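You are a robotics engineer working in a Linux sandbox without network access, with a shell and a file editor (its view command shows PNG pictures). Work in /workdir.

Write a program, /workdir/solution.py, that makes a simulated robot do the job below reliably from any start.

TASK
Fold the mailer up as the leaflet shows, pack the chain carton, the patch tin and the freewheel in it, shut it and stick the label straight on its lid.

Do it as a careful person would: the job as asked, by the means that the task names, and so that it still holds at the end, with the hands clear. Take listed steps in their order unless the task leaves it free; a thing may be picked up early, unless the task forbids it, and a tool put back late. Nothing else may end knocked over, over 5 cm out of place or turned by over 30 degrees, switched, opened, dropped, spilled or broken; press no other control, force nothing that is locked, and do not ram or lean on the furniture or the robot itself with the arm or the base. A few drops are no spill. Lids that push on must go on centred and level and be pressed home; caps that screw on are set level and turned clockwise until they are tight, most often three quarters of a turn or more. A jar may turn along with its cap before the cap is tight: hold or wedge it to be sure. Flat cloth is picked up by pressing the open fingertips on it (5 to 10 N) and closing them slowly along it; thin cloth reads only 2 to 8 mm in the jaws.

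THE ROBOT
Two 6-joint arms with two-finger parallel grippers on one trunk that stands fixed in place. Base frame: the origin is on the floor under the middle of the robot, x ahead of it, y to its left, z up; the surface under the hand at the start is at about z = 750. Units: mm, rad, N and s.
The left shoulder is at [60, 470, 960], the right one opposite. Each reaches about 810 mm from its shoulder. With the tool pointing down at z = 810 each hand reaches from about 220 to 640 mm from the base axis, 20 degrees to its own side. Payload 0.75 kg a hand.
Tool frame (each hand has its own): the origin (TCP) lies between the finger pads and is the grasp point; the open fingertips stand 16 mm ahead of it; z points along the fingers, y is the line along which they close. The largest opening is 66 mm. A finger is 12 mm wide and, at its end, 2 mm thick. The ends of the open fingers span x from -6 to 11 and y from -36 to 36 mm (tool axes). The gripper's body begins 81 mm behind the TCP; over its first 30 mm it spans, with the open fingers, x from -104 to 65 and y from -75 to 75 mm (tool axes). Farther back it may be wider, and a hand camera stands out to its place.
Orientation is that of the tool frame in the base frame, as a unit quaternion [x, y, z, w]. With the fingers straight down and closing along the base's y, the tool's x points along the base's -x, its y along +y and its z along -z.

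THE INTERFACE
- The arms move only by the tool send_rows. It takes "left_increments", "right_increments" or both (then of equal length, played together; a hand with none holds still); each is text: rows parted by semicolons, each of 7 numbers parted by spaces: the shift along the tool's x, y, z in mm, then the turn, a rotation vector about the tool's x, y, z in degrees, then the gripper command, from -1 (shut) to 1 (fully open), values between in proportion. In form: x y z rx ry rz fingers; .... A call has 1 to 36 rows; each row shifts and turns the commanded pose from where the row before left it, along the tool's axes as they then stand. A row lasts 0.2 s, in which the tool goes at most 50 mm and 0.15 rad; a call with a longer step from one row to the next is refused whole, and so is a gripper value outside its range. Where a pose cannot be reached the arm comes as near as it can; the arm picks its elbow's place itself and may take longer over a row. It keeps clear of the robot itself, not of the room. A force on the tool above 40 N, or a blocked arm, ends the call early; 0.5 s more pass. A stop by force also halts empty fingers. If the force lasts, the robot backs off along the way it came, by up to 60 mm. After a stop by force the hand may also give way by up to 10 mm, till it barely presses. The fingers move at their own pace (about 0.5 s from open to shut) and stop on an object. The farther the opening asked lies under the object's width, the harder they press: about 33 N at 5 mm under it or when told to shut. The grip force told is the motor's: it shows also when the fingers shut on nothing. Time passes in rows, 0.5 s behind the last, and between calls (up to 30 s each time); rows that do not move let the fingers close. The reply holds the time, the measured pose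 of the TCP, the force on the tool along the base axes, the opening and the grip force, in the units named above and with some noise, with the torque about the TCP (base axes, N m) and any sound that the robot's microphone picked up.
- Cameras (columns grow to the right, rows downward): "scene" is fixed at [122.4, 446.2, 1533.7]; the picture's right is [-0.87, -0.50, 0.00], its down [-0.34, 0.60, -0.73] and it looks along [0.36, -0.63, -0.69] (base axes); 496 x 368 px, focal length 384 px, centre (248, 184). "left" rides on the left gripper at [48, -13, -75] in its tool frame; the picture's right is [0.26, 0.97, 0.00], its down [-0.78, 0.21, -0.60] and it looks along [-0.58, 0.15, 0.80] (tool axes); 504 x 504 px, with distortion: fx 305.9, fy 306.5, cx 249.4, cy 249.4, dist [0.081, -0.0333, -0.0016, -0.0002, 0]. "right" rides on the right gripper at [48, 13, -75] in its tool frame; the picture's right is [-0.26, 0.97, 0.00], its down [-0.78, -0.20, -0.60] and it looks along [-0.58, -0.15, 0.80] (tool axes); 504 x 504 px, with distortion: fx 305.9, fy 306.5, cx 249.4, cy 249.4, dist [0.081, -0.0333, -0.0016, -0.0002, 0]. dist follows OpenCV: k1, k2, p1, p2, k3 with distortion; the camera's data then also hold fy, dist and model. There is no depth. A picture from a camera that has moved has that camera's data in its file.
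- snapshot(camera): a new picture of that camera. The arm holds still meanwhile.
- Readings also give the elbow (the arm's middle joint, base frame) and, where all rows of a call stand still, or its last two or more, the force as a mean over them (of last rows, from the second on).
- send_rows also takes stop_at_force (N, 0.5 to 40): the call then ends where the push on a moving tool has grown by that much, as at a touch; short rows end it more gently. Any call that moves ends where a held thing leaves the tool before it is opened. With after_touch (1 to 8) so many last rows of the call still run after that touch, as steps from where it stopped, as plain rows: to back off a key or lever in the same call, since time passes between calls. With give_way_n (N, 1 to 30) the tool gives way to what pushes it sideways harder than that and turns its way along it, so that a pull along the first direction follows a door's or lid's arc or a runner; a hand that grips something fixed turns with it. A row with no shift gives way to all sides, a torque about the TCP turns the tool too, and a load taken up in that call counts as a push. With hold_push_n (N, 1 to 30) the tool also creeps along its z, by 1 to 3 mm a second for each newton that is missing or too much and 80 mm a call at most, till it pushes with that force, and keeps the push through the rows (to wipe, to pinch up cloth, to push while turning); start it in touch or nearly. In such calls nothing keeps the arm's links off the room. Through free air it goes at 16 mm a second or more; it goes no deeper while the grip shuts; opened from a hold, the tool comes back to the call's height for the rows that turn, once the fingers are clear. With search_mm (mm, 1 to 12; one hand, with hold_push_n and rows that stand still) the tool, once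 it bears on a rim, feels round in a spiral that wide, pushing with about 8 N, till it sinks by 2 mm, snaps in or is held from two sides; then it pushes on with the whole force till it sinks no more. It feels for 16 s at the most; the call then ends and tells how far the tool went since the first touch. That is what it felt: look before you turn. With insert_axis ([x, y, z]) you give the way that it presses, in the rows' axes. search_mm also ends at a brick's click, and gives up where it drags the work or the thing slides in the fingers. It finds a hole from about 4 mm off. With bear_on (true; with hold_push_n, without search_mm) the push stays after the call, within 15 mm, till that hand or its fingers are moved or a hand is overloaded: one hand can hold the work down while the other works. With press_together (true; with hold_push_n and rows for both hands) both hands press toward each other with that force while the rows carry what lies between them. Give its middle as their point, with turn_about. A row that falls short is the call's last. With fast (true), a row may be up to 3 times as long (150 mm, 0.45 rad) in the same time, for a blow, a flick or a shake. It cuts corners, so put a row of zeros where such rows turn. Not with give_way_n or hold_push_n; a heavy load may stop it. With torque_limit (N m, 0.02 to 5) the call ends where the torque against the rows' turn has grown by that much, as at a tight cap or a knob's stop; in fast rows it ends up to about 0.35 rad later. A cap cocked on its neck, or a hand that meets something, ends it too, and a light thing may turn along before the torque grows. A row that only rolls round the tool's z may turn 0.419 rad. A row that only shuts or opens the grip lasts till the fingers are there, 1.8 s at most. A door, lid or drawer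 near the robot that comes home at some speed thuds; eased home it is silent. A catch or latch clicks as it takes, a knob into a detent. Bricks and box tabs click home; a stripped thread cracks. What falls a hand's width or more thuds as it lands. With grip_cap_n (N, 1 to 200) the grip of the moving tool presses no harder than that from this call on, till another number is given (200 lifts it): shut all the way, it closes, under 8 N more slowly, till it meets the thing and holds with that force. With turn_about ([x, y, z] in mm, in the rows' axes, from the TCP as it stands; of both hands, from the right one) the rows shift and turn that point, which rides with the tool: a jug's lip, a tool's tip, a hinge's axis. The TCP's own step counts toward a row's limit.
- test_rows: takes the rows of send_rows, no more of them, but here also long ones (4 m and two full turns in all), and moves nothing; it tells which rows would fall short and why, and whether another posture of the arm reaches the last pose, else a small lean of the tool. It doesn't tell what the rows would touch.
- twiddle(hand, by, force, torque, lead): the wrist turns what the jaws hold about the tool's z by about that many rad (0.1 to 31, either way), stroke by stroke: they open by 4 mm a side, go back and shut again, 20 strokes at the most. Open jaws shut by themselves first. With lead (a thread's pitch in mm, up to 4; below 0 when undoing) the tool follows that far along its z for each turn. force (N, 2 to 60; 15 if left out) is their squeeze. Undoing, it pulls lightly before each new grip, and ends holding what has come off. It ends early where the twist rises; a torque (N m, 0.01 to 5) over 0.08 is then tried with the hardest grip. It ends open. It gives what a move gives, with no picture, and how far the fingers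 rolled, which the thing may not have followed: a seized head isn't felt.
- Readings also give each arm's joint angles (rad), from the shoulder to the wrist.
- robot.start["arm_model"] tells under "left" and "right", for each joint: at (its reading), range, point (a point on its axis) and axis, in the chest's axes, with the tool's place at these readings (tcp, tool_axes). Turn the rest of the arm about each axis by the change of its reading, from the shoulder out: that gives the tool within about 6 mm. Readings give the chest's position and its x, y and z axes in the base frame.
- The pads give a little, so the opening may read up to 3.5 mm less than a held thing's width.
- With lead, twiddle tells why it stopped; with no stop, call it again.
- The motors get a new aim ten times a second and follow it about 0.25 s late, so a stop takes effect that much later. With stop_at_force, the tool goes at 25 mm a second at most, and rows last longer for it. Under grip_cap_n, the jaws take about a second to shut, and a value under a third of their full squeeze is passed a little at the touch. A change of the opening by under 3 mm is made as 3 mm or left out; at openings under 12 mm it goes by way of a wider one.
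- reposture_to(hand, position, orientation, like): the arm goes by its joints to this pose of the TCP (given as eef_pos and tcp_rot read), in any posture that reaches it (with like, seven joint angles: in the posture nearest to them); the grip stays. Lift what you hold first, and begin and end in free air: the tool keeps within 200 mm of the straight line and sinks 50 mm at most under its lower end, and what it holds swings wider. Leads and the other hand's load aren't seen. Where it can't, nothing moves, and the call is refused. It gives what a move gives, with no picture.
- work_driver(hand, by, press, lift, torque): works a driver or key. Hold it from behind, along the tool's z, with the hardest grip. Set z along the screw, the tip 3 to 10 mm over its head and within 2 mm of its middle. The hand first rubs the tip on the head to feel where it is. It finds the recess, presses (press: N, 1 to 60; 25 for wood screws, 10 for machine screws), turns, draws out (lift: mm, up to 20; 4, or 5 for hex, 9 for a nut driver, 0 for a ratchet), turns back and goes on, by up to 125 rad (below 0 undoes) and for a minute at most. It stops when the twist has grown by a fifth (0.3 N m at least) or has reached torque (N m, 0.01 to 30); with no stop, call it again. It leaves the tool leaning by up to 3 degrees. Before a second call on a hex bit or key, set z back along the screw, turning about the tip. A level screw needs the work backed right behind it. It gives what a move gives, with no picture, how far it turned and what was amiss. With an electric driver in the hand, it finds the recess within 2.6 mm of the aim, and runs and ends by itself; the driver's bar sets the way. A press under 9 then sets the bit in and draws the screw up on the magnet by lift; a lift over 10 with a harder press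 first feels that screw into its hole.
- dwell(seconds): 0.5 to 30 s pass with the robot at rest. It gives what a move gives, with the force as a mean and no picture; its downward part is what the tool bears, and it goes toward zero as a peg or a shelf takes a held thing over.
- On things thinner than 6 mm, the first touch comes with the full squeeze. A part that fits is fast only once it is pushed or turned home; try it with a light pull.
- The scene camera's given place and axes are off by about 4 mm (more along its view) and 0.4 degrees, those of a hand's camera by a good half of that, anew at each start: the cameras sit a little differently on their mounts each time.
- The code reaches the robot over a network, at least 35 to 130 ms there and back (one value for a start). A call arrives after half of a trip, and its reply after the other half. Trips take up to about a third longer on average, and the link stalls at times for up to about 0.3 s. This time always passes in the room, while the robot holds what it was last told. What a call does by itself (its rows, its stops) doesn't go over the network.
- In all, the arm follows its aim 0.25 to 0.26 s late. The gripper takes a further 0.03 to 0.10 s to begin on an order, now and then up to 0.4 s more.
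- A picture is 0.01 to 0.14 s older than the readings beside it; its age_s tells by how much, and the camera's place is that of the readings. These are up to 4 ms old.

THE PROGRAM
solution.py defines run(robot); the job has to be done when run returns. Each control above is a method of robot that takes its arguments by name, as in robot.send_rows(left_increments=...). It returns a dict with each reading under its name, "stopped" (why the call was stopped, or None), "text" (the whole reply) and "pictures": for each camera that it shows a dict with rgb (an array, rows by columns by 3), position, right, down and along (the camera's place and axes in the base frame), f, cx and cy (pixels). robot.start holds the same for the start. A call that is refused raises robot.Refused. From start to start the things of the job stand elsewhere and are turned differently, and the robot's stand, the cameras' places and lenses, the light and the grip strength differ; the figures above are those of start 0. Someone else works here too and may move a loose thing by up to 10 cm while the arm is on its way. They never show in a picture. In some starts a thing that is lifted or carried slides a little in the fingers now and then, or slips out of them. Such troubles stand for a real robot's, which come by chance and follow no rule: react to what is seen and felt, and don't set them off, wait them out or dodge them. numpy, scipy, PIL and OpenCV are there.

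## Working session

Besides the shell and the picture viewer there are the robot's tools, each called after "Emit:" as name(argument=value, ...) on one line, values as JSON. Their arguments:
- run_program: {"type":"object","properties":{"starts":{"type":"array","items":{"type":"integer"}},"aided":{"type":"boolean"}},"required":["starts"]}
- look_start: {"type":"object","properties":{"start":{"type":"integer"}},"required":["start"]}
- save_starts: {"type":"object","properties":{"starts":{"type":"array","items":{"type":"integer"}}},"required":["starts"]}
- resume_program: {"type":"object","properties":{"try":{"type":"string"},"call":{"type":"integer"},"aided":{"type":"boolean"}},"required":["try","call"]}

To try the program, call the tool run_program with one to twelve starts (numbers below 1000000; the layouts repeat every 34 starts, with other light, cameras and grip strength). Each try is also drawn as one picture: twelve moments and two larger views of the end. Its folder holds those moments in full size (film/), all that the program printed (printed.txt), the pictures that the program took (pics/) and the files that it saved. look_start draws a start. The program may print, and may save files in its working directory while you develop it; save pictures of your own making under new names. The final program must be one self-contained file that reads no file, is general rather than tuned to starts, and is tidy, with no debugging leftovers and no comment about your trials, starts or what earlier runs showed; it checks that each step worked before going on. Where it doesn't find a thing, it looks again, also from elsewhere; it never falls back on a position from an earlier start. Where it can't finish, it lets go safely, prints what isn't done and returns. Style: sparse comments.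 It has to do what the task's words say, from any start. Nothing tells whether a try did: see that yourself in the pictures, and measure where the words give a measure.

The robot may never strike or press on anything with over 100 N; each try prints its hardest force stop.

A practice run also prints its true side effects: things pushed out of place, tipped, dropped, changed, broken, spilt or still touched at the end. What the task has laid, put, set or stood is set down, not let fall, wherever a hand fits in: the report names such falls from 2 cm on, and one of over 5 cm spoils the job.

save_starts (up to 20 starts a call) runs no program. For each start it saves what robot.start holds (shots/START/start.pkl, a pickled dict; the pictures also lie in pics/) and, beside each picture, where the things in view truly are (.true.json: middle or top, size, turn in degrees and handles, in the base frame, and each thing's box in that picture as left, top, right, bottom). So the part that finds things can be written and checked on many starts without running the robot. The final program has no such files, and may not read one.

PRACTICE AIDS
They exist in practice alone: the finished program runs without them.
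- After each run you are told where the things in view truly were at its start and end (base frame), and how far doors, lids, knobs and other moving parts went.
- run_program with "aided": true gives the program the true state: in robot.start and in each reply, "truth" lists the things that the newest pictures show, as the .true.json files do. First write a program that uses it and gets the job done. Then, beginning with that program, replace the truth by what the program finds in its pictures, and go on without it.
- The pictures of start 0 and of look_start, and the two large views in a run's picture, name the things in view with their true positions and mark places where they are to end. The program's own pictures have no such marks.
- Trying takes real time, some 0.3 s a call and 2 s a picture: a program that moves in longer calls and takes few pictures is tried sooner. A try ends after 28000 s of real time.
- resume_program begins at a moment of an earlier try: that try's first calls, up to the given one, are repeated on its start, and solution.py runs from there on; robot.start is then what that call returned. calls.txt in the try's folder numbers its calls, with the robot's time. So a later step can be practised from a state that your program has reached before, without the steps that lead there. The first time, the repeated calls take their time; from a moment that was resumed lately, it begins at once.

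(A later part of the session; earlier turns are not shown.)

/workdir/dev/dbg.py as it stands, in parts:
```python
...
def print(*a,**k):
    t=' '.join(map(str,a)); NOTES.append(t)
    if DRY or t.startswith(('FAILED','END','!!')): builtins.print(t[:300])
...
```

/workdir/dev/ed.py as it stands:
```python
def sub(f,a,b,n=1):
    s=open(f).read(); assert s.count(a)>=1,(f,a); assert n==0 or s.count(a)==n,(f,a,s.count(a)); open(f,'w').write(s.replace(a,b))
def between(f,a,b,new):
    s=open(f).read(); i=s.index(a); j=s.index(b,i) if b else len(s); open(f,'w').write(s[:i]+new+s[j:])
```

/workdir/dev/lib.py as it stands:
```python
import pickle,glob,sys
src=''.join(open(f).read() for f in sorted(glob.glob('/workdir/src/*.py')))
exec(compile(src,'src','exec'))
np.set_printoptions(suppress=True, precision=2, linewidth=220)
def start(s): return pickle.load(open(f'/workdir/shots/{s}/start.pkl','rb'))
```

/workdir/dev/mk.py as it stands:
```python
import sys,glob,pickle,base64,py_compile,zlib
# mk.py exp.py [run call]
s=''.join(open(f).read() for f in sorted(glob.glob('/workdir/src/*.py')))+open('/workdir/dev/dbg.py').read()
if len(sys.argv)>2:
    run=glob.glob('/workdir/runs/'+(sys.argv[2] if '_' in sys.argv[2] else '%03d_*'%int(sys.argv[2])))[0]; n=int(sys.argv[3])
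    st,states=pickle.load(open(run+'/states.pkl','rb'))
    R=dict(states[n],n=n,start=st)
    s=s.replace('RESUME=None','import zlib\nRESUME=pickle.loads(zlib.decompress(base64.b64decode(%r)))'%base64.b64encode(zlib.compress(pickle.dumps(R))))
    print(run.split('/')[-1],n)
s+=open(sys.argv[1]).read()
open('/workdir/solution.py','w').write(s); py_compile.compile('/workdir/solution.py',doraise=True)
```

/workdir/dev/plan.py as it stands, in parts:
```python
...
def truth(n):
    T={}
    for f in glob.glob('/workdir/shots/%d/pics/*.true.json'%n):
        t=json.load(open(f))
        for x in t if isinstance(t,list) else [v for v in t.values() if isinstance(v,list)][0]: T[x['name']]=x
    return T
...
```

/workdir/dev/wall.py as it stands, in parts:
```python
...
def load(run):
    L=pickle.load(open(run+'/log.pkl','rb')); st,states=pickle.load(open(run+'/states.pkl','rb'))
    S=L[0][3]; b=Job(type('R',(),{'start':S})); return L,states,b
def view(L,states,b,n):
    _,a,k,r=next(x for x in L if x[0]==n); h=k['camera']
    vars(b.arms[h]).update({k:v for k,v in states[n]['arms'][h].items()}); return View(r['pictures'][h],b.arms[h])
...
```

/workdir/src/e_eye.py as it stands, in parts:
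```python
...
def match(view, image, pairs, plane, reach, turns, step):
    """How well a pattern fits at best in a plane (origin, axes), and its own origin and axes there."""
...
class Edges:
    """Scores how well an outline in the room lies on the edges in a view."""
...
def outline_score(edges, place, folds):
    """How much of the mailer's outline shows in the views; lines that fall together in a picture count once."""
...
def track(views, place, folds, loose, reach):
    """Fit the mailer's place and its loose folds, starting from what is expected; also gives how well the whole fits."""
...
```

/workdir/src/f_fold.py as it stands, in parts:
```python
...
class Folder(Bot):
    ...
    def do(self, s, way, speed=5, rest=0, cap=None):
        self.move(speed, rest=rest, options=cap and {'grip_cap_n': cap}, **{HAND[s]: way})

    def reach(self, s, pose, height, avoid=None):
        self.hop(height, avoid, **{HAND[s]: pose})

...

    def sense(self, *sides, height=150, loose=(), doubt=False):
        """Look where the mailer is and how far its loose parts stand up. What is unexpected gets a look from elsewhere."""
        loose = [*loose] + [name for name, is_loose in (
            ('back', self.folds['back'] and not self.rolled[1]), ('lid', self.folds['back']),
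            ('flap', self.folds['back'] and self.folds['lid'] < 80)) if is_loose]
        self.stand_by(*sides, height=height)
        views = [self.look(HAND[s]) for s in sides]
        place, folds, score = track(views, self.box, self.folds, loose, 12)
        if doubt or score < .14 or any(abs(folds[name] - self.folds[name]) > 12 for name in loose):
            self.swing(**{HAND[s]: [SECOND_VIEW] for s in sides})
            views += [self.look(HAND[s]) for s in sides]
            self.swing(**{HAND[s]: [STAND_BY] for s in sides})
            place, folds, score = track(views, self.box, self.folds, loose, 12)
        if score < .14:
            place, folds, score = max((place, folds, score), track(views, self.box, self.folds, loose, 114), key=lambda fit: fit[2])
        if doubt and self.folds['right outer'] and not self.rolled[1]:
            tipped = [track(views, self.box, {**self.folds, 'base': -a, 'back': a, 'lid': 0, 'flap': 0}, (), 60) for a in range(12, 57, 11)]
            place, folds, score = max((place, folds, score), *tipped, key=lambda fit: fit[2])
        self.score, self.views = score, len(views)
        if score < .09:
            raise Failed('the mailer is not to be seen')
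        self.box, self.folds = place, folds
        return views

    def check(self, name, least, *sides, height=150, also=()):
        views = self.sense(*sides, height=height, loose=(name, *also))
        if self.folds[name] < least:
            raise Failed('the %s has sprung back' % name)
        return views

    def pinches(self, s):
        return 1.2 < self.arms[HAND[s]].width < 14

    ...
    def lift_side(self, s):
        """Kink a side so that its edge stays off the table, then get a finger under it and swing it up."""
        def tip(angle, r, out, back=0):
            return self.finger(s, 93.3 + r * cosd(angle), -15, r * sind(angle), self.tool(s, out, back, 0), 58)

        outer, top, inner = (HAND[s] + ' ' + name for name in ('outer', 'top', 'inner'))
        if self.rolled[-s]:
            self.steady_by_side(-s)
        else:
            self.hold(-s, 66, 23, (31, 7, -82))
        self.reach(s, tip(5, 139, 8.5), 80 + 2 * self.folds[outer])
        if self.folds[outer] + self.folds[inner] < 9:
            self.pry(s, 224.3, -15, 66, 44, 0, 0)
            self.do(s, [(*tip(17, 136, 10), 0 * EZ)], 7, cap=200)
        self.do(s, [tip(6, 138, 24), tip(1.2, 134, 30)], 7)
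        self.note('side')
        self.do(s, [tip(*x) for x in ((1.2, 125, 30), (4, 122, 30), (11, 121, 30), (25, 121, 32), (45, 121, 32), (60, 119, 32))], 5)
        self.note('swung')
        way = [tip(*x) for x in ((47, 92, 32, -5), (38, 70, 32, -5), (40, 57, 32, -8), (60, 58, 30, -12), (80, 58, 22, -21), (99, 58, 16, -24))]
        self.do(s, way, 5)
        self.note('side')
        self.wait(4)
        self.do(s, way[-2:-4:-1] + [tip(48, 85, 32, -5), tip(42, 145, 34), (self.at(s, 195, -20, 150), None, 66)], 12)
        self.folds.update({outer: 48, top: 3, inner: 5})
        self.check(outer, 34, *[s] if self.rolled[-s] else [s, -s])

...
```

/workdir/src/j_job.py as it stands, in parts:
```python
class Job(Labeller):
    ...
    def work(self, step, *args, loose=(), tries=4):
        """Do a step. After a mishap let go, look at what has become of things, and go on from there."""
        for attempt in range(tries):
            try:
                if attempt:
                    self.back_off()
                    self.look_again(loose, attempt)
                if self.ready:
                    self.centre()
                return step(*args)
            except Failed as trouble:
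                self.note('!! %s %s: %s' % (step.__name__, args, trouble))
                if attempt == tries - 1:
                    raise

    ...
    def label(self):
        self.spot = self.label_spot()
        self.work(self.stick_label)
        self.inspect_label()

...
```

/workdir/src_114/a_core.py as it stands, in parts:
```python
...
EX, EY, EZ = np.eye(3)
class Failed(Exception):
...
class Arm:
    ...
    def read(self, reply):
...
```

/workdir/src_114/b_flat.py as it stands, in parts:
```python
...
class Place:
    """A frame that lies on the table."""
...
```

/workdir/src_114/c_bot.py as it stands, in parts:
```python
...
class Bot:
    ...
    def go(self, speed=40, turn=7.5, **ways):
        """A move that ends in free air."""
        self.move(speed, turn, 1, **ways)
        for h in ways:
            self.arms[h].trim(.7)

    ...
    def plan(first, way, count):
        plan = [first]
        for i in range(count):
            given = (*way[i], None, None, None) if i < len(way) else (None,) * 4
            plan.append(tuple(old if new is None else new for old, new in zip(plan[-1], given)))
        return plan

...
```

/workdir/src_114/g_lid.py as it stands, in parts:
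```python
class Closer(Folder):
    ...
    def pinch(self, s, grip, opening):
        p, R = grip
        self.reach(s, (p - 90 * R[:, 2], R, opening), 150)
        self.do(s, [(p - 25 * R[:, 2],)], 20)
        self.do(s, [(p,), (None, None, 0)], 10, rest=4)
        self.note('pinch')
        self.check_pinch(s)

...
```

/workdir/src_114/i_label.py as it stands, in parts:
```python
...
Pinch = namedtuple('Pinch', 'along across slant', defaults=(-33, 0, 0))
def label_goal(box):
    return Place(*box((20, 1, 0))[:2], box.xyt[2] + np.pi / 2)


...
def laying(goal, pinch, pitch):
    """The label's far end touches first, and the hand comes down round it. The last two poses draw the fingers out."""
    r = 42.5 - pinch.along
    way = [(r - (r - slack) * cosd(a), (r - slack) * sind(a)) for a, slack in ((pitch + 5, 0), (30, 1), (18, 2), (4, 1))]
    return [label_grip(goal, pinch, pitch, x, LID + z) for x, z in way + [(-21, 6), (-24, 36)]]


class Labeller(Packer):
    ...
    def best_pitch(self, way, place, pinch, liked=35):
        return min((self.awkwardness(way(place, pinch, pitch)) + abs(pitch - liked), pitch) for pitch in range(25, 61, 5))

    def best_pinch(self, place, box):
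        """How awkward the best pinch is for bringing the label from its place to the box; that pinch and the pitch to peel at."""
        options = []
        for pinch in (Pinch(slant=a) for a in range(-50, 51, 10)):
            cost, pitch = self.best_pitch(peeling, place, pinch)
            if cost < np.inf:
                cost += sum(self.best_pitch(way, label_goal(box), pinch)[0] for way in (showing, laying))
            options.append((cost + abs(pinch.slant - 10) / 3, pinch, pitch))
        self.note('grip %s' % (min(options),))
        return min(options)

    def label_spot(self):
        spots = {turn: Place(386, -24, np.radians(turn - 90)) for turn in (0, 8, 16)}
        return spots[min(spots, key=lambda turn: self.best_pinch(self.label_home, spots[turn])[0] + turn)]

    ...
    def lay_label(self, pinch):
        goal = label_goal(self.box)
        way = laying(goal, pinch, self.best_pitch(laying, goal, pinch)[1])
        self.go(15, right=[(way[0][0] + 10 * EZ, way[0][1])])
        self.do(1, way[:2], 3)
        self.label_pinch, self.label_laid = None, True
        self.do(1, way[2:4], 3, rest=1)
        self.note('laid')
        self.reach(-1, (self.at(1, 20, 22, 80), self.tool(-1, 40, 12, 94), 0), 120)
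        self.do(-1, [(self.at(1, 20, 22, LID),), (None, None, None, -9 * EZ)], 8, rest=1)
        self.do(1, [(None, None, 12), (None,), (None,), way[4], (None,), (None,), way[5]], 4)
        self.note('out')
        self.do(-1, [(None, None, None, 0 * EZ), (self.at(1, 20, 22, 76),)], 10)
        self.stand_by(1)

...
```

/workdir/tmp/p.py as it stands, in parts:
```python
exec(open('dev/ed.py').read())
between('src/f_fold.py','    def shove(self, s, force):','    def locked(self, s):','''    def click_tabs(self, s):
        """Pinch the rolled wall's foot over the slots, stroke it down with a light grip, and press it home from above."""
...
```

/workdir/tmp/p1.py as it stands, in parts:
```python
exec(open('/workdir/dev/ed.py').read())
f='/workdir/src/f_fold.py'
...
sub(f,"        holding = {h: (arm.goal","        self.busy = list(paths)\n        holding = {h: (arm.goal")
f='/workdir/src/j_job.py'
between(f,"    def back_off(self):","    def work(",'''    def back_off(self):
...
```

View /workdir/tmp/m.png

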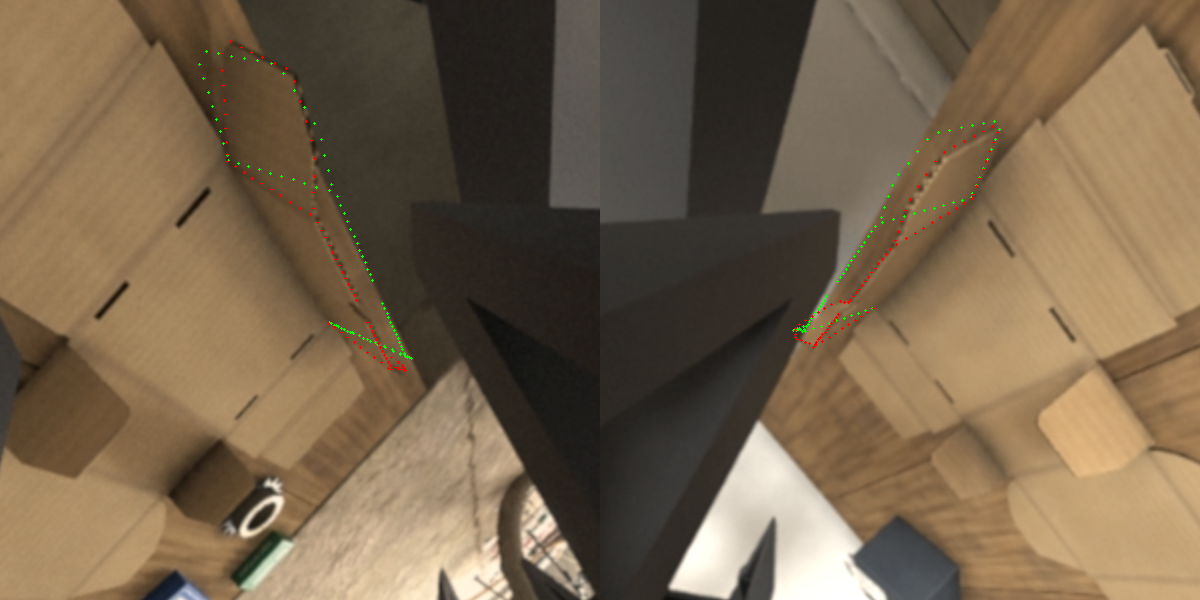

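```bash
cd /workdir && cat > tmp/t1.py <<'EOF'
exec(open('/workdir/dev/wall.py').read().split("if __name__")[0])
import copy
np.set_printoptions(precision=1,suppress=True,linewidth=200)
L,states,b=load('/workdir/runs/121_start220')
snaps=[(x[0],x[2]['camera']) for x in L if x[1]=='snapshot']
for end in (192,213,241):
  views=[]
  for n,c in snaps:
    if end-8<n<end and c!='scene':
        v=view(L,states,b,n); v.arm=copy.deepcopy(v.arm); views.append(v)
  M=states[end]['mem']; box=Place(*M['box'][1]); folds=M['folds']; print(len(views),{k:int(v) for k,v in folds.items() if v})
  for vs in (views[:2],views[2:]):
    E=[Edges(v,2) for v in vs]
    print([(a,int(outline_score(E,box,{**folds,'front':a}))) for a in range(72,100,3)])
EOF
python tmp/t1.py; cat dev/sensestat.py | head -30
```

```text
4 {'front': 93, 'left front ear': -13, 'left back ear': 102, 'right front ear': -27, 'right back ear': 105}
[(72, 317), (75, 330), (78, 328), (81, 313), (84, 310), (87, 326), (90, 321), (93, 320), (96, 311), (99, 309)]
[(72, 277), (75, 295), (78, 284), (81, 280), (84, 272), (87, 305), (90, 326), (93, 334), (96, 299), (99, 276)]
4 {'front': 94, 'left front ear': -20, 'left back ear': 102, 'right front ear': -33, 'right back ear': 105}
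[(72, 309), (75, 326), (78, 331), (81, 323), (84, 310), (87, 326), (90, 339), (93, 335), (96, 321), (99, 309)]
[(72, 289), (75, 298), (78, 289), (81, 287), (84, 278), (87, 315), (90, 335), (93, 342), (96, 329), (99, 294)]
4 {'front': 92, 'left front ear': -22, 'left back ear': 102, 'right front ear': -33, 'right back ear': 105}
[(72, 305), (75, 316), (78, 327), (81, 324), (84, 317), (87, 318), (90, 342), (93, 342), (96, 327), (99, 309)]
[(72, 280), (75, 289), (78, 289), (81, 276), (84, 269), (87, 312), (90, 322), (93, 334), (96, 329), (99, 296)]
import re,glob,pickle,numpy as np,collections
exec(open('/workdir/dev/lib.py').read())
np.set_printoptions(suppress=True,precision=1,linewidth=200)
R=collections.OrderedDict()
for run in sorted(glob.glob('/workdir/runs/1*_start*')):
    if int(run.split('/')[-1][:3])<105: continue
    try: N=open(run+'/notes.txt').read().split('\n'); st,states=pickle.load(open(run+'/states.pkl','rb'))
    except Exception: continue
    S=states[max(states)]
    if 'senses' not in S['V'] or 'd' not in S['V'] or min(states)>5: continue
    ss={x[0]:x for x in S['V']['senses']}; last=''; rows=[]
    for l in N:
        m=re.match(r'(\d+) == t\d+ v(\d) s([\d.-]+) err \[(.*?)\]',l)
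        if m and int(m.group(1))-1 in ss and int(m.group(1)) in states:
            n=int(m.group(1)); t=states[n]['T']['mailer']; tr=vec(*t['centre'][:2],np.radians(t['yaw']))+S['V']['d']
            e=vec(*map(float,m.group(4).split())); p=(ss[n-1][2]-tr)*[1,1,57.3]
            if not last.startswith('!!') and np.abs(e).max()<14: rows.append((last,int(m.group(2)),e,p))
            last='=='+last
        else:
            m=re.match(r'(\d+) ([a-z]+( [a-z]+)?)',l); last=m.group(2) if m else l[:2]
    if len(rows)<10: continue
    bias=np.median([e for k,v,e,p in rows if v>1],0)
    for k,v,e,p in rows: R.setdefault(k,[]).append((v,e-bias,p-bias))
for k,r in R.items():
    if len(r)>15:
        v=np.array([x[0] for x in r]); E=np.array([x[1] for x in r]); P=np.array([x[2] for x in r]); rms=lambda X:np.sqrt((X**2).mean(0))
        print('%-14s n%3d v%d fit'%(k,len(r),np.median(v)),rms(E),np.abs(E).max(0),'prior',rms(P),'mix',rms((E+P)/2))
```

```bash
cd /workdir/src && cat > ../tmp/ed1.py <<'EOF'
exec(open('/workdir/dev/ed.py').read())
sub('f_fold.py','def sense(self, *sides, height=150, loose=(), doubt=False):','def sense(self, *sides, height=150, loose=(), doubt=False, guesses=()):')
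between('f_fold.py',"        if doubt and self.folds['right outer']","        self.score, self.views","""        place, folds, score = max([(place, folds, score)] + [track(views, self.box, {**self.folds, **guess}, (), 60) for guess in guesses],
                                  key=lambda fit: fit[2])
""")
between('f_fold.py',"        views = self.sense(*sides, height=height, loose=(name, *also))","    def pinches","""        expected = self.folds
        for doubt in (False, True):
            self.folds = expected
            views = self.sense(*sides, height=height, loose=(name, *also), doubt=doubt)
            if self.folds[name] >= least:
                return views
        raise Failed('the %s has sprung back' % name)

""")
sub('f_fold.py',"self.check(outer, 34,","self.check(outer, 26,")
sub('j_job.py',"""        if self.ready:
            self.sense(*[-1] if self.label_pinch else [1, -1], loose=loose, doubt=True)
""","""        if self.ready:
            tipped = [{'base': -a, 'back': a, 'lid': 0, 'flap': 0} for a in range(12, 57, 11) if self.folds['back'] and not self.rolled[1]]
            self.sense(*[-1] if self.label_pinch else [1, -1], loose=loose, doubt=True, guesses=tipped)
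""")
sub('i_label.py',"for x, z in way + [(-21, 6), (-24, 36)]]","for x, z in [(0, 86.5), *way, (-21, 6), (-24, 36)]]")
sub('i_label.py',"for pitch in range(25, 61, 5))","for pitch in range(25, 62, 3))")
sub('i_label.py',"""                cost += sum(self.best_pitch(way, label_goal(box), pinch)[0] for way in (showing, laying))
""","""                cost += sum(min(self.best_pitch(laying, label_goal(box), Pinch(slant=pinch.slant + error))[0], 300) for error in (-5, 5))
""")
sub('i_label.py',"""        self.go(15, right=[(way[0][0] + 10 * EZ, way[0][1])])
        self.do(1, way[:2], 3)
        self.label_pinch, self.label_laid = None, True
        self.do(1, way[2:4], 3, rest=1)
""","""        self.reach(1, (*way[0], 0), 140)
        self.go(15, right=[(way[1][0] + 10 * EZ,)])
        self.do(1, way[1:3], 3)
        self.label_pinch, self.label_laid = None, True
        self.do(1, way[3:5], 3, rest=1)
""")
sub('i_label.py',"way[4], (None,), (None,), way[5]], 4)","way[5], (None,), (None,), way[6]], 4)")
EOF
python ../tmp/ed1.py; cd ..; cat dev/lab.py | head -30; cat dev/e62.py
```

```text
import sys,glob,pickle,numpy as np
for run in sorted(sum((glob.glob('/workdir/runs/'+a) for a in sys.argv[1:]),[])):
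    try: st,S=pickle.load(open(run+'/states.pkl','rb'))
    except Exception: continue
    T=S[max(S)]['T']; m,l=T['mailer'],T['label']
    if l['centre'][2]<820:
        a=np.radians(m['yaw']); d=np.subtract(l['centre'],m['centre'])[:2]@np.array([[np.cos(a),-np.sin(a)],[np.sin(a),np.cos(a)]])
        mem=S[max(S)]['mem']; print(run[-12:],'label at',d.round(1),l['centre'][2],'turn %.1f'%((l['yaw']-m['yaw']+45)%90-45),'tilt',l['tilt'],'box err %.1f'%(np.degrees(mem['box'][1][2])-m['yaw']),m['yaw'],l['yaw'])
@guarded
def run(b,robot,V):
    b.box=DRY; b.arms['left'].goal=vec(*PARK); b.arms['right'].goal=vec(*PARK); b.wall=-650
    b.folds.update(TRAY); b.folds.update({'lid':90,'flap':90,'left wing':89,'right wing':89}); b.rolled={1:True,-1:True}
    def t(f,*a):
        try: f(*a)
        except Failed as e:
            import traceback; print('FAILED',f.__name__,a,e,[f.name for f in traceback.extract_tb(e.__traceback__)][2:4])
            for h,arm in b.arms.items(): arm.goal=vec(*STAND_BY); arm.opening=66; arm.push=0*EZ
    for sl in (-40,-30,0,20):
        p=Pinch(slant=sl); print("DRY",sl,"%.0f %d %.0f %d"%(*b.best_pitch(showing,label_goal(b.box),p,30),*b.best_pitch(laying,label_goal(b.box),p)))
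    p=Pinch(slant=-30 if DRY.xyt[2]>-1.45 else 0)
    t(b.reach,1,(*showing(label_goal(b.box),p,30)[0],0),160)
    t(b.lay_label,p)
    t(b.press_label)
    b.stand_by(-1)
    for s in (-1,1): t(b.hold,s, 70, -5, (35, 5, -118), LID + 2, 8)
```

```bash
cd /workdir && cat > dev/labplan.py <<'EOF'
exec(open('/workdir/dev/plan.py').read().split('class Sim')[0])
WALL={}
for f in sorted(glob.glob('/workdir/runs/1[12]*_start*/notes.txt')):
    m=re.search(r'room (\d+) (\d+) (-\d+)',open(f).read())
    if m: WALL[int(f.split('start')[1].split('/')[0])%34]=int(m.group(3))
for n in range(int(sys.argv[1]),int(sys.argv[2])):
    T=truth(n); S=pickle.load(open('/workdir/shots/%d/start.pkl'%n,'rb')); b=Job(type('R',(),{'start':S})); b.wall=WALL.get(n,-650)
    if 'label' not in T: print(n,'no label'); continue
    t=time.process_time(); b.label_home=Place(*T['label']['centre'][:2],np.radians(T['label']['yaw']+90)); spot=b.label_spot(); t=time.process_time()-t
    box=Place(*(spot.xyt+[-8,0,-.02])); cost,pinch,pitch=b.best_pinch(b.label_home,box); out=[]
    for e in (-7,-4,0,4,7):
        c,p=b.best_pitch(laying,label_goal(box),Pinch(slant=pinch.slant+e)); out.append('%d/%d'%(min(c,999),p))
    print(n,T['label']['centre'][:2],T['label']['yaw'],b.wall,'turn %d'%round(np.degrees(spot.xyt[2])+90),'cost %d'%min(cost,9999),'slant',pinch.slant,'peel',pitch,' '.join(out),'show %d/%d'%(lambda c,p:(min(c,999),p))(*b.best_pitch(showing,label_goal(box),pinch,30)),'%.0fs'%t,flush=True)
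EOF
(timeout 570 python dev/labplan.py 0 17 > tmp/p1.txt 2>&1 &) ; timeout 570 python dev/labplan.py 17 34 > tmp/p2.txt 2>&1; sleep 10; cat tmp/p1.txt tmp/p2.txt | cut -c1-220
```

```text
0 [598.0, -476.0] -91.0 -737 turn 0 cost 6 slant 20 peel 34 1/34 1/34 1/34 1/34 1/34 show 1/31 7s
1 [508.0, -374.0] -80.0 -638 turn 0 cost 6 slant 20 peel 34 1/34 1/34 1/34 1/34 1/34 show 1/31 7s
2 [531.0, -399.0] -118.0 -644 turn 0 cost 3 slant 10 peel 34 1/34 1/34 1/34 1/34 1/34 show 1/31 8s
3 [481.0, -437.0] -127.0 -635 turn 0 cost 3 slant 10 peel 34 1/34 1/34 1/34 1/34 1/34 show 1/31 8s
4 [544.0, -439.0] -117.0 -638 turn 0 cost 4 slant 10 peel 34 1/34 1/34 1/34 1/34 1/34 show 1/31 8s
5 [386.0, -462.0] -100.0 -743 turn 0 cost 13 slant -10 peel 34 6/34 4/34 1/34 1/34 1/34 show 1/31 8s
6 [401.0, -515.0] -99.0 -638 turn 0 cost 29 slant -20 peel 34 15/34 12/34 9/34 5/34 3/34 show 3/28 5s
7 [458.0, -502.0] -123.0 -740 turn 0 cost 6 slant 0 peel 34 1/34 1/34 1/34 1/34 1/34 show 1/31 8s
8 [340.0, -441.0] -107.0 -641 turn 0 cost 36 slant -20 peel 43 15/34 12/34 9/34 5/34 3/34 show 3/28 5s
9 [492.0, -417.0] -124.0 -689 turn 0 cost 3 slant 10 peel 34 1/34 1/34 1/34 1/34 1/34 show 1/31 9s
10 [541.0, -463.0] -59.0 -641 turn 0 cost 64 slant -10 peel 61 6/34 4/34 1/34 1/34 1/34 show 1/31 4s
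11 [430.0, -452.0] -61.0 -638 turn 0 cost 68 slant -10 peel 61 6/34 4/34 1/34 1/34 1/34 show 1/31 4s
12 [311.0, -612.0] -70.0 -740 turn 0 cost 122 slant -20 peel 55 15/34 12/34 9/34 5/34 3/34 show 3/28 1s
13 [590.0, -471.0] -57.0 -638 turn 0 cost 80 slant -20 peel 61 15/34 12/34 9/34 5/34 3/34 show 3/28 4s
14 [473.0, -450.0] -87.0 -641 turn 0 cost 29 slant -20 peel 34 15/34 12/34 9/34 5/34 3/34 show 3/28 6s
15 [529.0, -491.0] -122.0 -650 turn 0 cost 6 slant 0 peel 34 1/34 1/34 1/34 1/34 1/34 show 1/31 8s
16 [512.0, -478.0] -55.0 -692 turn 0 cost 26 slant -10 peel 43 6/34 4/34 1/34 1/34 1/34 show 1/31 5s
17 [442.0, -330.0] -123.0 -641 turn 0 cost 3 slant 10 peel 34 1/34 1/34 1/34 1/34 1/34 show 1/31 8s
18 [474.0, -525.0] -80.0 -638 turn 8 cost 66 slant -30 peel 40 20/31 19/34 16/34 13/34 11/34 show 8/25 3s
19 no label
20 [453.0, -517.0] -126.0 -686 turn 0 cost 6 slant 0 peel 34 1/34 1/34 1/34 1/34 1/34 show 1/31 8s
21 [374.0, -526.0] -119.0 -692 turn 0 cost 6 slant 0 peel 34 1/34 1/34 1/34 1/34 1/34 show 1/31 7s
22 [428.0, -481.0] -72.0 -641 turn 0 cost 75 slant -10 peel 61 6/34 4/34 1/34 1/34 1/34 show 1/31 4s
23 [588.0, -486.0] -78.0 -689 turn 0 cost 27 slant 0 peel 37 1/34 1/34 1/34 1/34 1/34 show 1/31 5s
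24 [397.0, -486.0] -76.0 -644 turn 8 cost 60 slant -30 peel 40 20/31 19/34 16/34 13/34 11/34 show 8/25 4s
25 [488.0, -413.0] -84.0 -695 turn 0 cost 6 slant 20 peel 34 1/34 1/34 1/34 1/34 1/34 show 1/31 8s
26 [509.0, -356.0] -112.0 -641 turn 0 cost 3 slant 10 peel 34 1/34 1/34 1/34 1/34 1/34 show 1/31 9s
27 [454.0, -467.0] -64.0 -689 turn 0 cost 14 slant 0 peel 43 1/34 1/34 1/34 1/34 1/34 show 1/31 5s
28 [433.0, -515.0] -71.0 -641 turn 16 cost 91 slant -40 peel 40 49/55 39/58 20/31 17/31 14/31 show 13/25 3s
29 [535.0, -447.0] -78.0 -641 turn 0 cost 47 slant 0 peel 61 1/34 1/34 1/34 1/34 1/34 show 1/31 6s
30 [482.0, -358.0] -78.0 -641 turn 0 cost 7 slant 20 peel 37 1/34 1/34 1/34 1/34 1/34 show 1/31 7s
31 [443.0, -397.0] -94.0 -692 turn 0 cost 13 slant -10 peel 34 6/34 4/34 1/34 1/34 1/34 show 1/31 8s
32 [387.0, -493.0] -100.0 -689 turn 0 cost 10 slant 20 peel 40 1/34 1/34 1/34 1/34 1/34 show 1/31 7s
33 [536.0, -489.0] -115.0 -641 turn 0 cost 6 slant 0 peel 34 1/34 1/34 1/34 1/34 1/34 show 1/31 7s
```

```bash
cd /workdir && cat > dev/stops.py <<'EOF'
import glob,pickle,sys,re
for run in sorted(sum((glob.glob('/workdir/runs/'+a) for a in sys.argv[1:]),[])):
    L=pickle.load(open(run+'/log.pkl','rb')); N=[l for l in open(run+'/notes.txt') if re.match(r'\d+ ',l)]
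    for n,a,k,r in L:
        if r.get('stopped') or 'thud' in r.get('text','') or 'out of reach' in r.get('text',''):
            before=[l for l in N if int(l.split()[0])<n][-1]; after=([l for l in N if int(l.split()[0])>=n]+[''])[0]
            print(run[-12:],n,[x[:5] for x in k],str(r.get('stopped') or re.findall(r'heard.*|out of reach.*',r['text']))[:75],'| after',' '.join(before.split()[:3]),'| before',' '.join(after.split()[:3]))
EOF
python dev/stops.py '121_*' '114_*'
```

```text
114_start171 426 ['right'] stopped in row 5 (right hand): the held thing left the tool; the commanded  | after 425 free l | before 427 tuck r
114_start173 158 ['left_'] stopped in row 6 (left hand): the force on the tool passed its limit at 40  | after 157 pried l | before 169 == t413
114_start173 185 ['left_'] stopped in row 11 (right hand): the force on the tool passed its limit at 4 | after 184 raise l | before 192 == t480
114_start174 468 ['right'] stopped in row 10 (right hand): the held thing left the tool; the commanded | after 466 guide l | before 468 astride r
114_start175 173 ['left_'] stopped in row 7 (right hand): the force on the tool passed its limit at 40 | after 169 == t428 | before 175 over l
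114_start177 237 ['right'] stopped in row 9 (right hand): the held thing left the tool; the commanded  | after 235 curl r | before 237 squeezed r
114_start180 420 ['right'] stopped in row 10 (right hand): the held thing left the tool; the commanded | after 418 guide l | before 420 astride r
114_start198 243 ['right'] stopped in row 8 (right hand): the force on the tool passed its limit at 40 | after 242 curl r | before 254 == t707
121_start204 261 ['right'] stopped in row 9 (right hand): the held thing left the tool; the commanded  | after 259 curl r | before 261 squeezed r
121_start213 165 ['left_'] stopped in row 1 (right hand): the force on the tool passed its limit at 40 | after 162 raise l | before 170 == t443
121_start215 384 ['left_'] stopped in row 4 (left hand): the held thing left the tool; the commanded p | after 382 gripped l | before 396 == t1090
121_start216 496 ['left_'] stopped in row 2 (right hand): the held thing left the tool; the commanded  | after 495 astride r | before 498 free l
121_start216 535 ['right'] stopped in row 1 (right hand): the force on the tool passed its limit at 40 | after 533 close 1.51 | before 546 == t1371
121_start218 428 ['left_'] stopped in row 2 (right hand): the held thing left the tool; the commanded  | after 427 astride r | before 430 free l
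121_start220 159 ['left_'] stopped in row 10 (left hand): the held thing left the tool; the commanded  | after 158 pried l | before 160 stood l
121_start221 249 ['right'] stopped in row 9 (right hand): the held thing left the tool; the commanded  | after 247 curl r | before 249 squeezed r
121_start232 443 ['left_'] stopped in row 6 (left hand): the held thing left the tool; the commanded p | after 441 gripped l | before 455 == t1192
121_start232 532 ['right'] stopped in row 4 (right hand): the held thing left the tool; the commanded  | after 531 free l | before 533 tuck r
121_start236 497 ['right'] stopped in row 5 (right hand): the held thing left the tool; the commanded  | after 496 free l | before 498 tuck r
121_start237 310 ['left_'] stopped in row 9 (left hand): the held thing left the tool; the commanded p | after 308 curl l | before 310 squeezed l
```

```bash
cd /workdir && cat > tmp/t2.py <<'EOF'
import pickle,glob,numpy as np
for run,a,b in (('121_start213',158,166),('114_start173',181,186),('114_start175',170,175),('121_start218',152,160)):
    L=pickle.load(open('/workdir/runs/'+run+'/log.pkl','rb')); print(run)
    for n,act,k,r in L:
        if a<=n<=b and act!='snapshot': print(' ',n,act[:5],[x[:5] for x in k],'L',np.round(r['left_force']).astype(int),'R',np.round(r['right_force']).astype(int),np.round(r['right_eef_pos']).astype(int),(r.get('stopped') or '')[:30])
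EOF
python tmp/t2.py
```

```text
121_start213
  158 send_ ['left_'] L [-3  9 -1] R [-2 -4 19] [278 -59 770] 
  159 send_ ['left_', 'grip_'] L [-1  6  2] R [-2 -6 19] [278 -59 770] 
  160 send_ ['right'] L [0 5 3] R [-6 -6  3] [329 -70 782] 
  161 send_ ['right'] L [-1  3  2] R [ 1  3 17] [329 -70 770] 
  162 send_ ['left_'] L [ 3 -6  8] R [ 2  2 15] [330 -71 769] 
  163 send_ ['left_'] L [-2  5 -6] R [ 0 -2 18] [330 -70 770] 
  164 dwell ['secon'] L [-1  4 -5] R [ 0  0 17] [330 -70 770] 
  165 send_ ['left_'] L [-1  2  0] R [-2 -2  2] [328 -70 772] stopped in row 1 (right hand):
  166 send_ ['left_', 'right'] L [ 5 -8 -5] R [ 4  6 17] [328 -71 770] 
114_start173
  181 send_ ['left_', 'grip_'] L [ 0 -1  1] R [-3 -4 21] [273 -62 766] 
  182 send_ ['right'] L [ 0  0 -1] R [-5 -5  3] [323 -74 775] 
  183 send_ ['right'] L [ 0  0 -1] R [-8 -6 21] [324 -74 766] 
  184 send_ ['left_'] L [-1  0 14] R [-2 -6 20] [330 -76 766] 
  185 send_ ['left_'] L [-3  5 -1] R [-1 -1  2] [328 -74 768] stopped in row 11 (right hand)
  186 send_ ['left_', 'right'] L [-6 11 -4] R [ 6  2 22] [329 -79 766] 
114_start175
  170 send_ ['right'] L [ 4 -2 -2] R [3 1 3] [373 -97 778] 
  171 send_ ['right'] L [ 5 -1 -2] R [ 5  4 16] [372 -96 768] 
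  172 send_ ['left_'] L [-1  1  6] R [ 5  5 15] [372 -96 768] 
  173 send_ ['left_'] L [ 4 -5  0] R [3 2 2] [374 -97 769] stopped in row 7 (right hand):
  174 send_ ['left_', 'right'] L [-10  11  10] R [-2 -5 16] [374 -96 768] 
  175 dwell ['secon'] L [-6  4  9] R [ 0 -4 17] [374 -96 768] 
121_start218
  152 send_ ['left_'] L [ 2 -1 -6] R [-2 -3 20] [271 -54 769] 
  153 send_ ['left_'] L [-2  4  2] R [-1 -4 19] [271 -54 769] 
  154 send_ ['left_', 'grip_'] L [-2  9  6] R [-2 -4 20] [271 -54 769] 
  155 send_ ['right'] L [-3  5  2] R [-5 -6  2] [321 -66 778] 
  156 send_ ['right'] L [0 4 2] R [-2 -3 16] [321 -65 768] 
  157 send_ ['left_'] L [ 4 -7  6] R [ 0  1 18] [322 -65 768] 
  158 send_ ['left_'] L [-1  3 -8] R [ 1 -3 20] [322 -65 768] 
  159 dwell ['secon'] L [-2  4 -6] R [ 1 -1 18] [322 -65 768] 
  160 send_ ['left_'] L [-1  4 -2] R [ 0 -2 16] [322 -65 768] 
```

```bash
cd /workdir && cat > dev/e67.py <<'EOF'
@guarded
def run(b,robot,V):
    b.label()
EOF
python dev/mk.py dev/e67.py 121_start232 543
```

```text
121_start232 543
```

Emit:
resume_program(try="121_start232", call=543, aided=true)

```text
start 232: the program ran to its end; ended at 1546 s after 52 calls; force stops 0; side effects: none; picture: runs/122_start232/film.png
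truly, at the start (base frame, mm): mailer middle [322.0, -151.0, 751.0], turned -88.0 degrees; chain carton middle [511.0, 102.0, 759.0], turned -170.0 degrees; mailer inside top [326.0, -151.0, 753.0], turned -88.0 degrees; patch tin middle [308.0, 213.0, 758.0], turned 15.0 degrees; freewheel middle [404.0, 311.0, 758.0], turned -5.0 degrees; label middle [433.0, -515.0, 825.0], turned -71.0 degrees; mailer right outer wall middle [326.0, -276.0, 751.0], turned to -0.0 degrees (shut 90.0, open 0.0); mailer right back ear middle [412.0, -263.0, 751.0], turned to 0.0 degrees (shut 90.0, open 0.0); mailer back wall middle [410.0, -148.0, 751.0], turned to -0.0 degrees (shut 90.0, open 0.0); mailer left inner wall middle [316.0, 43.0, 751.0], turned to 0.0 degrees (shut 90.0, open 0.0); mailer right wall top middle [327.0, -310.0, 751.0], turned to 0.0 degrees (shut 90.0, open 0.0); mailer left wall top middle [317.0, 9.0, 751.0], turned to 0.0 degrees (shut 90.0, open 0.0); mailer right front ear middle [239.0, -268.0, 751.0], turned to -0.0 degrees (shut 90.0, open 0.0); mailer right inner wall middle [328.0, -345.0, 751.0], turned to 0.0 degrees (shut 90.0, open 0.0); mailer front wall middle [234.0, -153.0, 751.0], turned to 0.0 degrees (shut 90.0, open 0.0); mailer right lid wing middle [500.0, -250.0, 751.0], turned to 0.0 degrees (shut 90.0, open 0.0)
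truly, at the end (base frame, mm): label middle [385.0, -46.0, 814.0], turned -76.0 degrees; mailer right wall top middle [399.0, -112.0, 814.0], turned to 92.6 degrees (shut 90.0, open 0.0); mailer right outer wall middle [400.0, -115.0, 783.0], turned to 89.6 degrees (shut 90.0, open 0.0); mailer right lid wing middle [398.0, -104.0, 789.0], turned to 89.0 degrees (shut 90.0, open 0.0); mailer right inner wall middle [398.0, -108.0, 783.0], turned to 86.8 degrees (shut 90.0, open 0.0); mailer left wall top middle [353.0, 62.0, 815.0], turned to 87.9 degrees (shut 90.0, open 0.0); mailer left outer wall middle [352.0, 66.0, 783.0], turned to 89.6 degrees (shut 90.0, open 0.0); mailer left inner wall middle [354.0, 59.0, 784.0], turned to 91.4 degrees (shut 90.0, open 0.0); mailer left lid wing middle [357.0, 52.0, 789.0], turned to 98.1 degrees (shut 90.0, open 0.0); mailer lid middle [377.0, -25.0, 812.0], turned to 91.5 degrees (shut 90.0, open 0.0); mailer front wall middle [321.0, -39.0, 783.0], turned to 89.4 degrees (shut 90.0, open 0.0); mailer tuck flap middle [324.0, -39.0, 782.0], turned to 88.1 degrees (shut 90.0, open 0.0); mailer back wall middle [430.0, -11.0, 783.0], turned to 90.9 degrees (shut 90.0, open 0.0); label feeder middle [472.0, -502.0, 787.0], turned -71.0 degrees; mailer leaflet middle [781.0, -228.0, 883.0], turned -86.0 degrees
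truly, parts that move: mailer right outer wall turns from 90 (shut) to 0 (open) degrees: -0 at the start, -0 to 91 on the way, 89.6 at the end; mailer right back ear turns from 90 (shut) to 0 (open) degrees: 0 at the start, -0.1 to 172 on the way, 89.5 at the end; mailer back wall turns from 90 (shut) to 0 (open) degrees: -0 at the start, -0 to 92.2 on the way, 90.9 at the end; mailer left inner wall turns from 90 (shut) to 0 (open) degrees: 0 at the start, 0 to 110.2 on the way, 91.4 at the end; mailer right wall top turns from 90 (shut) to 0 (open) degrees: 0 at the start, -48.8 to 98 on the way, 92.6 at the end; mailer left wall top turns from 90 (shut) to 0 (open) degrees: 0 at the start, -0.1 to 99.2 on the way, 87.9 at the end; mailer right front ear turns from 90 (shut) to 0 (open) degrees: -0 at the start, -52.8 to 154.4 on the way, 89.5 at the end; mailer right inner wall turns from 90 (shut) to 0 (open) degrees: 0 at the start, -11.4 to 111.7 on the way, 86.8 at the end
END 595 1545.5 [376 -25 751 y-75 t0] BW91 FW89 LIW91 LLW98 LOW90 LWT88 L92 RIW87 RLW89 ROW90 RWT93
```

```bash
cd /workdir && ls && wc -l src/*.py && cat dev/final.py && cat dev/e48.py && cat dev/mk.py
```

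```text
__pycache__
dev
pics
runs
shots
solution.py
src
src_096
src_114
start0
tmp
   223 src/a_core.py
   118 src/b_flat.py
   247 src/c_bot.py
    88 src/d_box.py
   183 src/e_eye.py
   434 src/f_fold.py
   155 src/g_lid.py
   270 src/h_pack.py
   174 src/i_label.py
   209 src/j_job.py
  2101 total
import glob,re,py_compile
s=''.join(open(f).read() for f in sorted(glob.glob('/workdir/src/*.py')))
s=s.replace('''

    def note(self, tag):
        pass
''','\n')
s=re.sub(r'(?m)^ *self\.note\(.*\)\n','',s)
s=s.replace("        self.score, self.views = score, len(views)\n","").replace("self.box, self.misfit = calibrate(shots, place)","self.box = calibrate(shots, place)[0]")
assert 'note' not in s
open('/workdir/solution.py','w').write(s); py_compile.compile('/workdir/solution.py',doraise=True); print(s.count('\n'),'lines')
QUIET=()
@guarded
def run(b,robot,V):
    b.fold()
    b.fill()
    b.close()
    b.label()
import sys,glob,pickle,base64,py_compile,zlib
# mk.py exp.py [run call]
s=''.join(open(f).read() for f in sorted(glob.glob('/workdir/src/*.py')))+open('/workdir/dev/dbg.py').read()
if len(sys.argv)>2:
    run=glob.glob('/workdir/runs/'+(sys.argv[2] if '_' in sys.argv[2] else '%03d_*'%int(sys.argv[2])))[0]; n=int(sys.argv[3])
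    st,states=pickle.load(open(run+'/states.pkl','rb'))
    R=dict(states[n],n=n,start=st)
    s=s.replace('RESUME=None','import zlib\nRESUME=pickle.loads(zlib.decompress(base64.b64decode(%r)))'%base64.b64encode(zlib.compress(pickle.dumps(R))))
    print(run.split('/')[-1],n)
s+=open(sys.argv[1]).read()
open('/workdir/solution.py','w').write(s); py_compile.compile('/workdir/solution.py',doraise=True)
```

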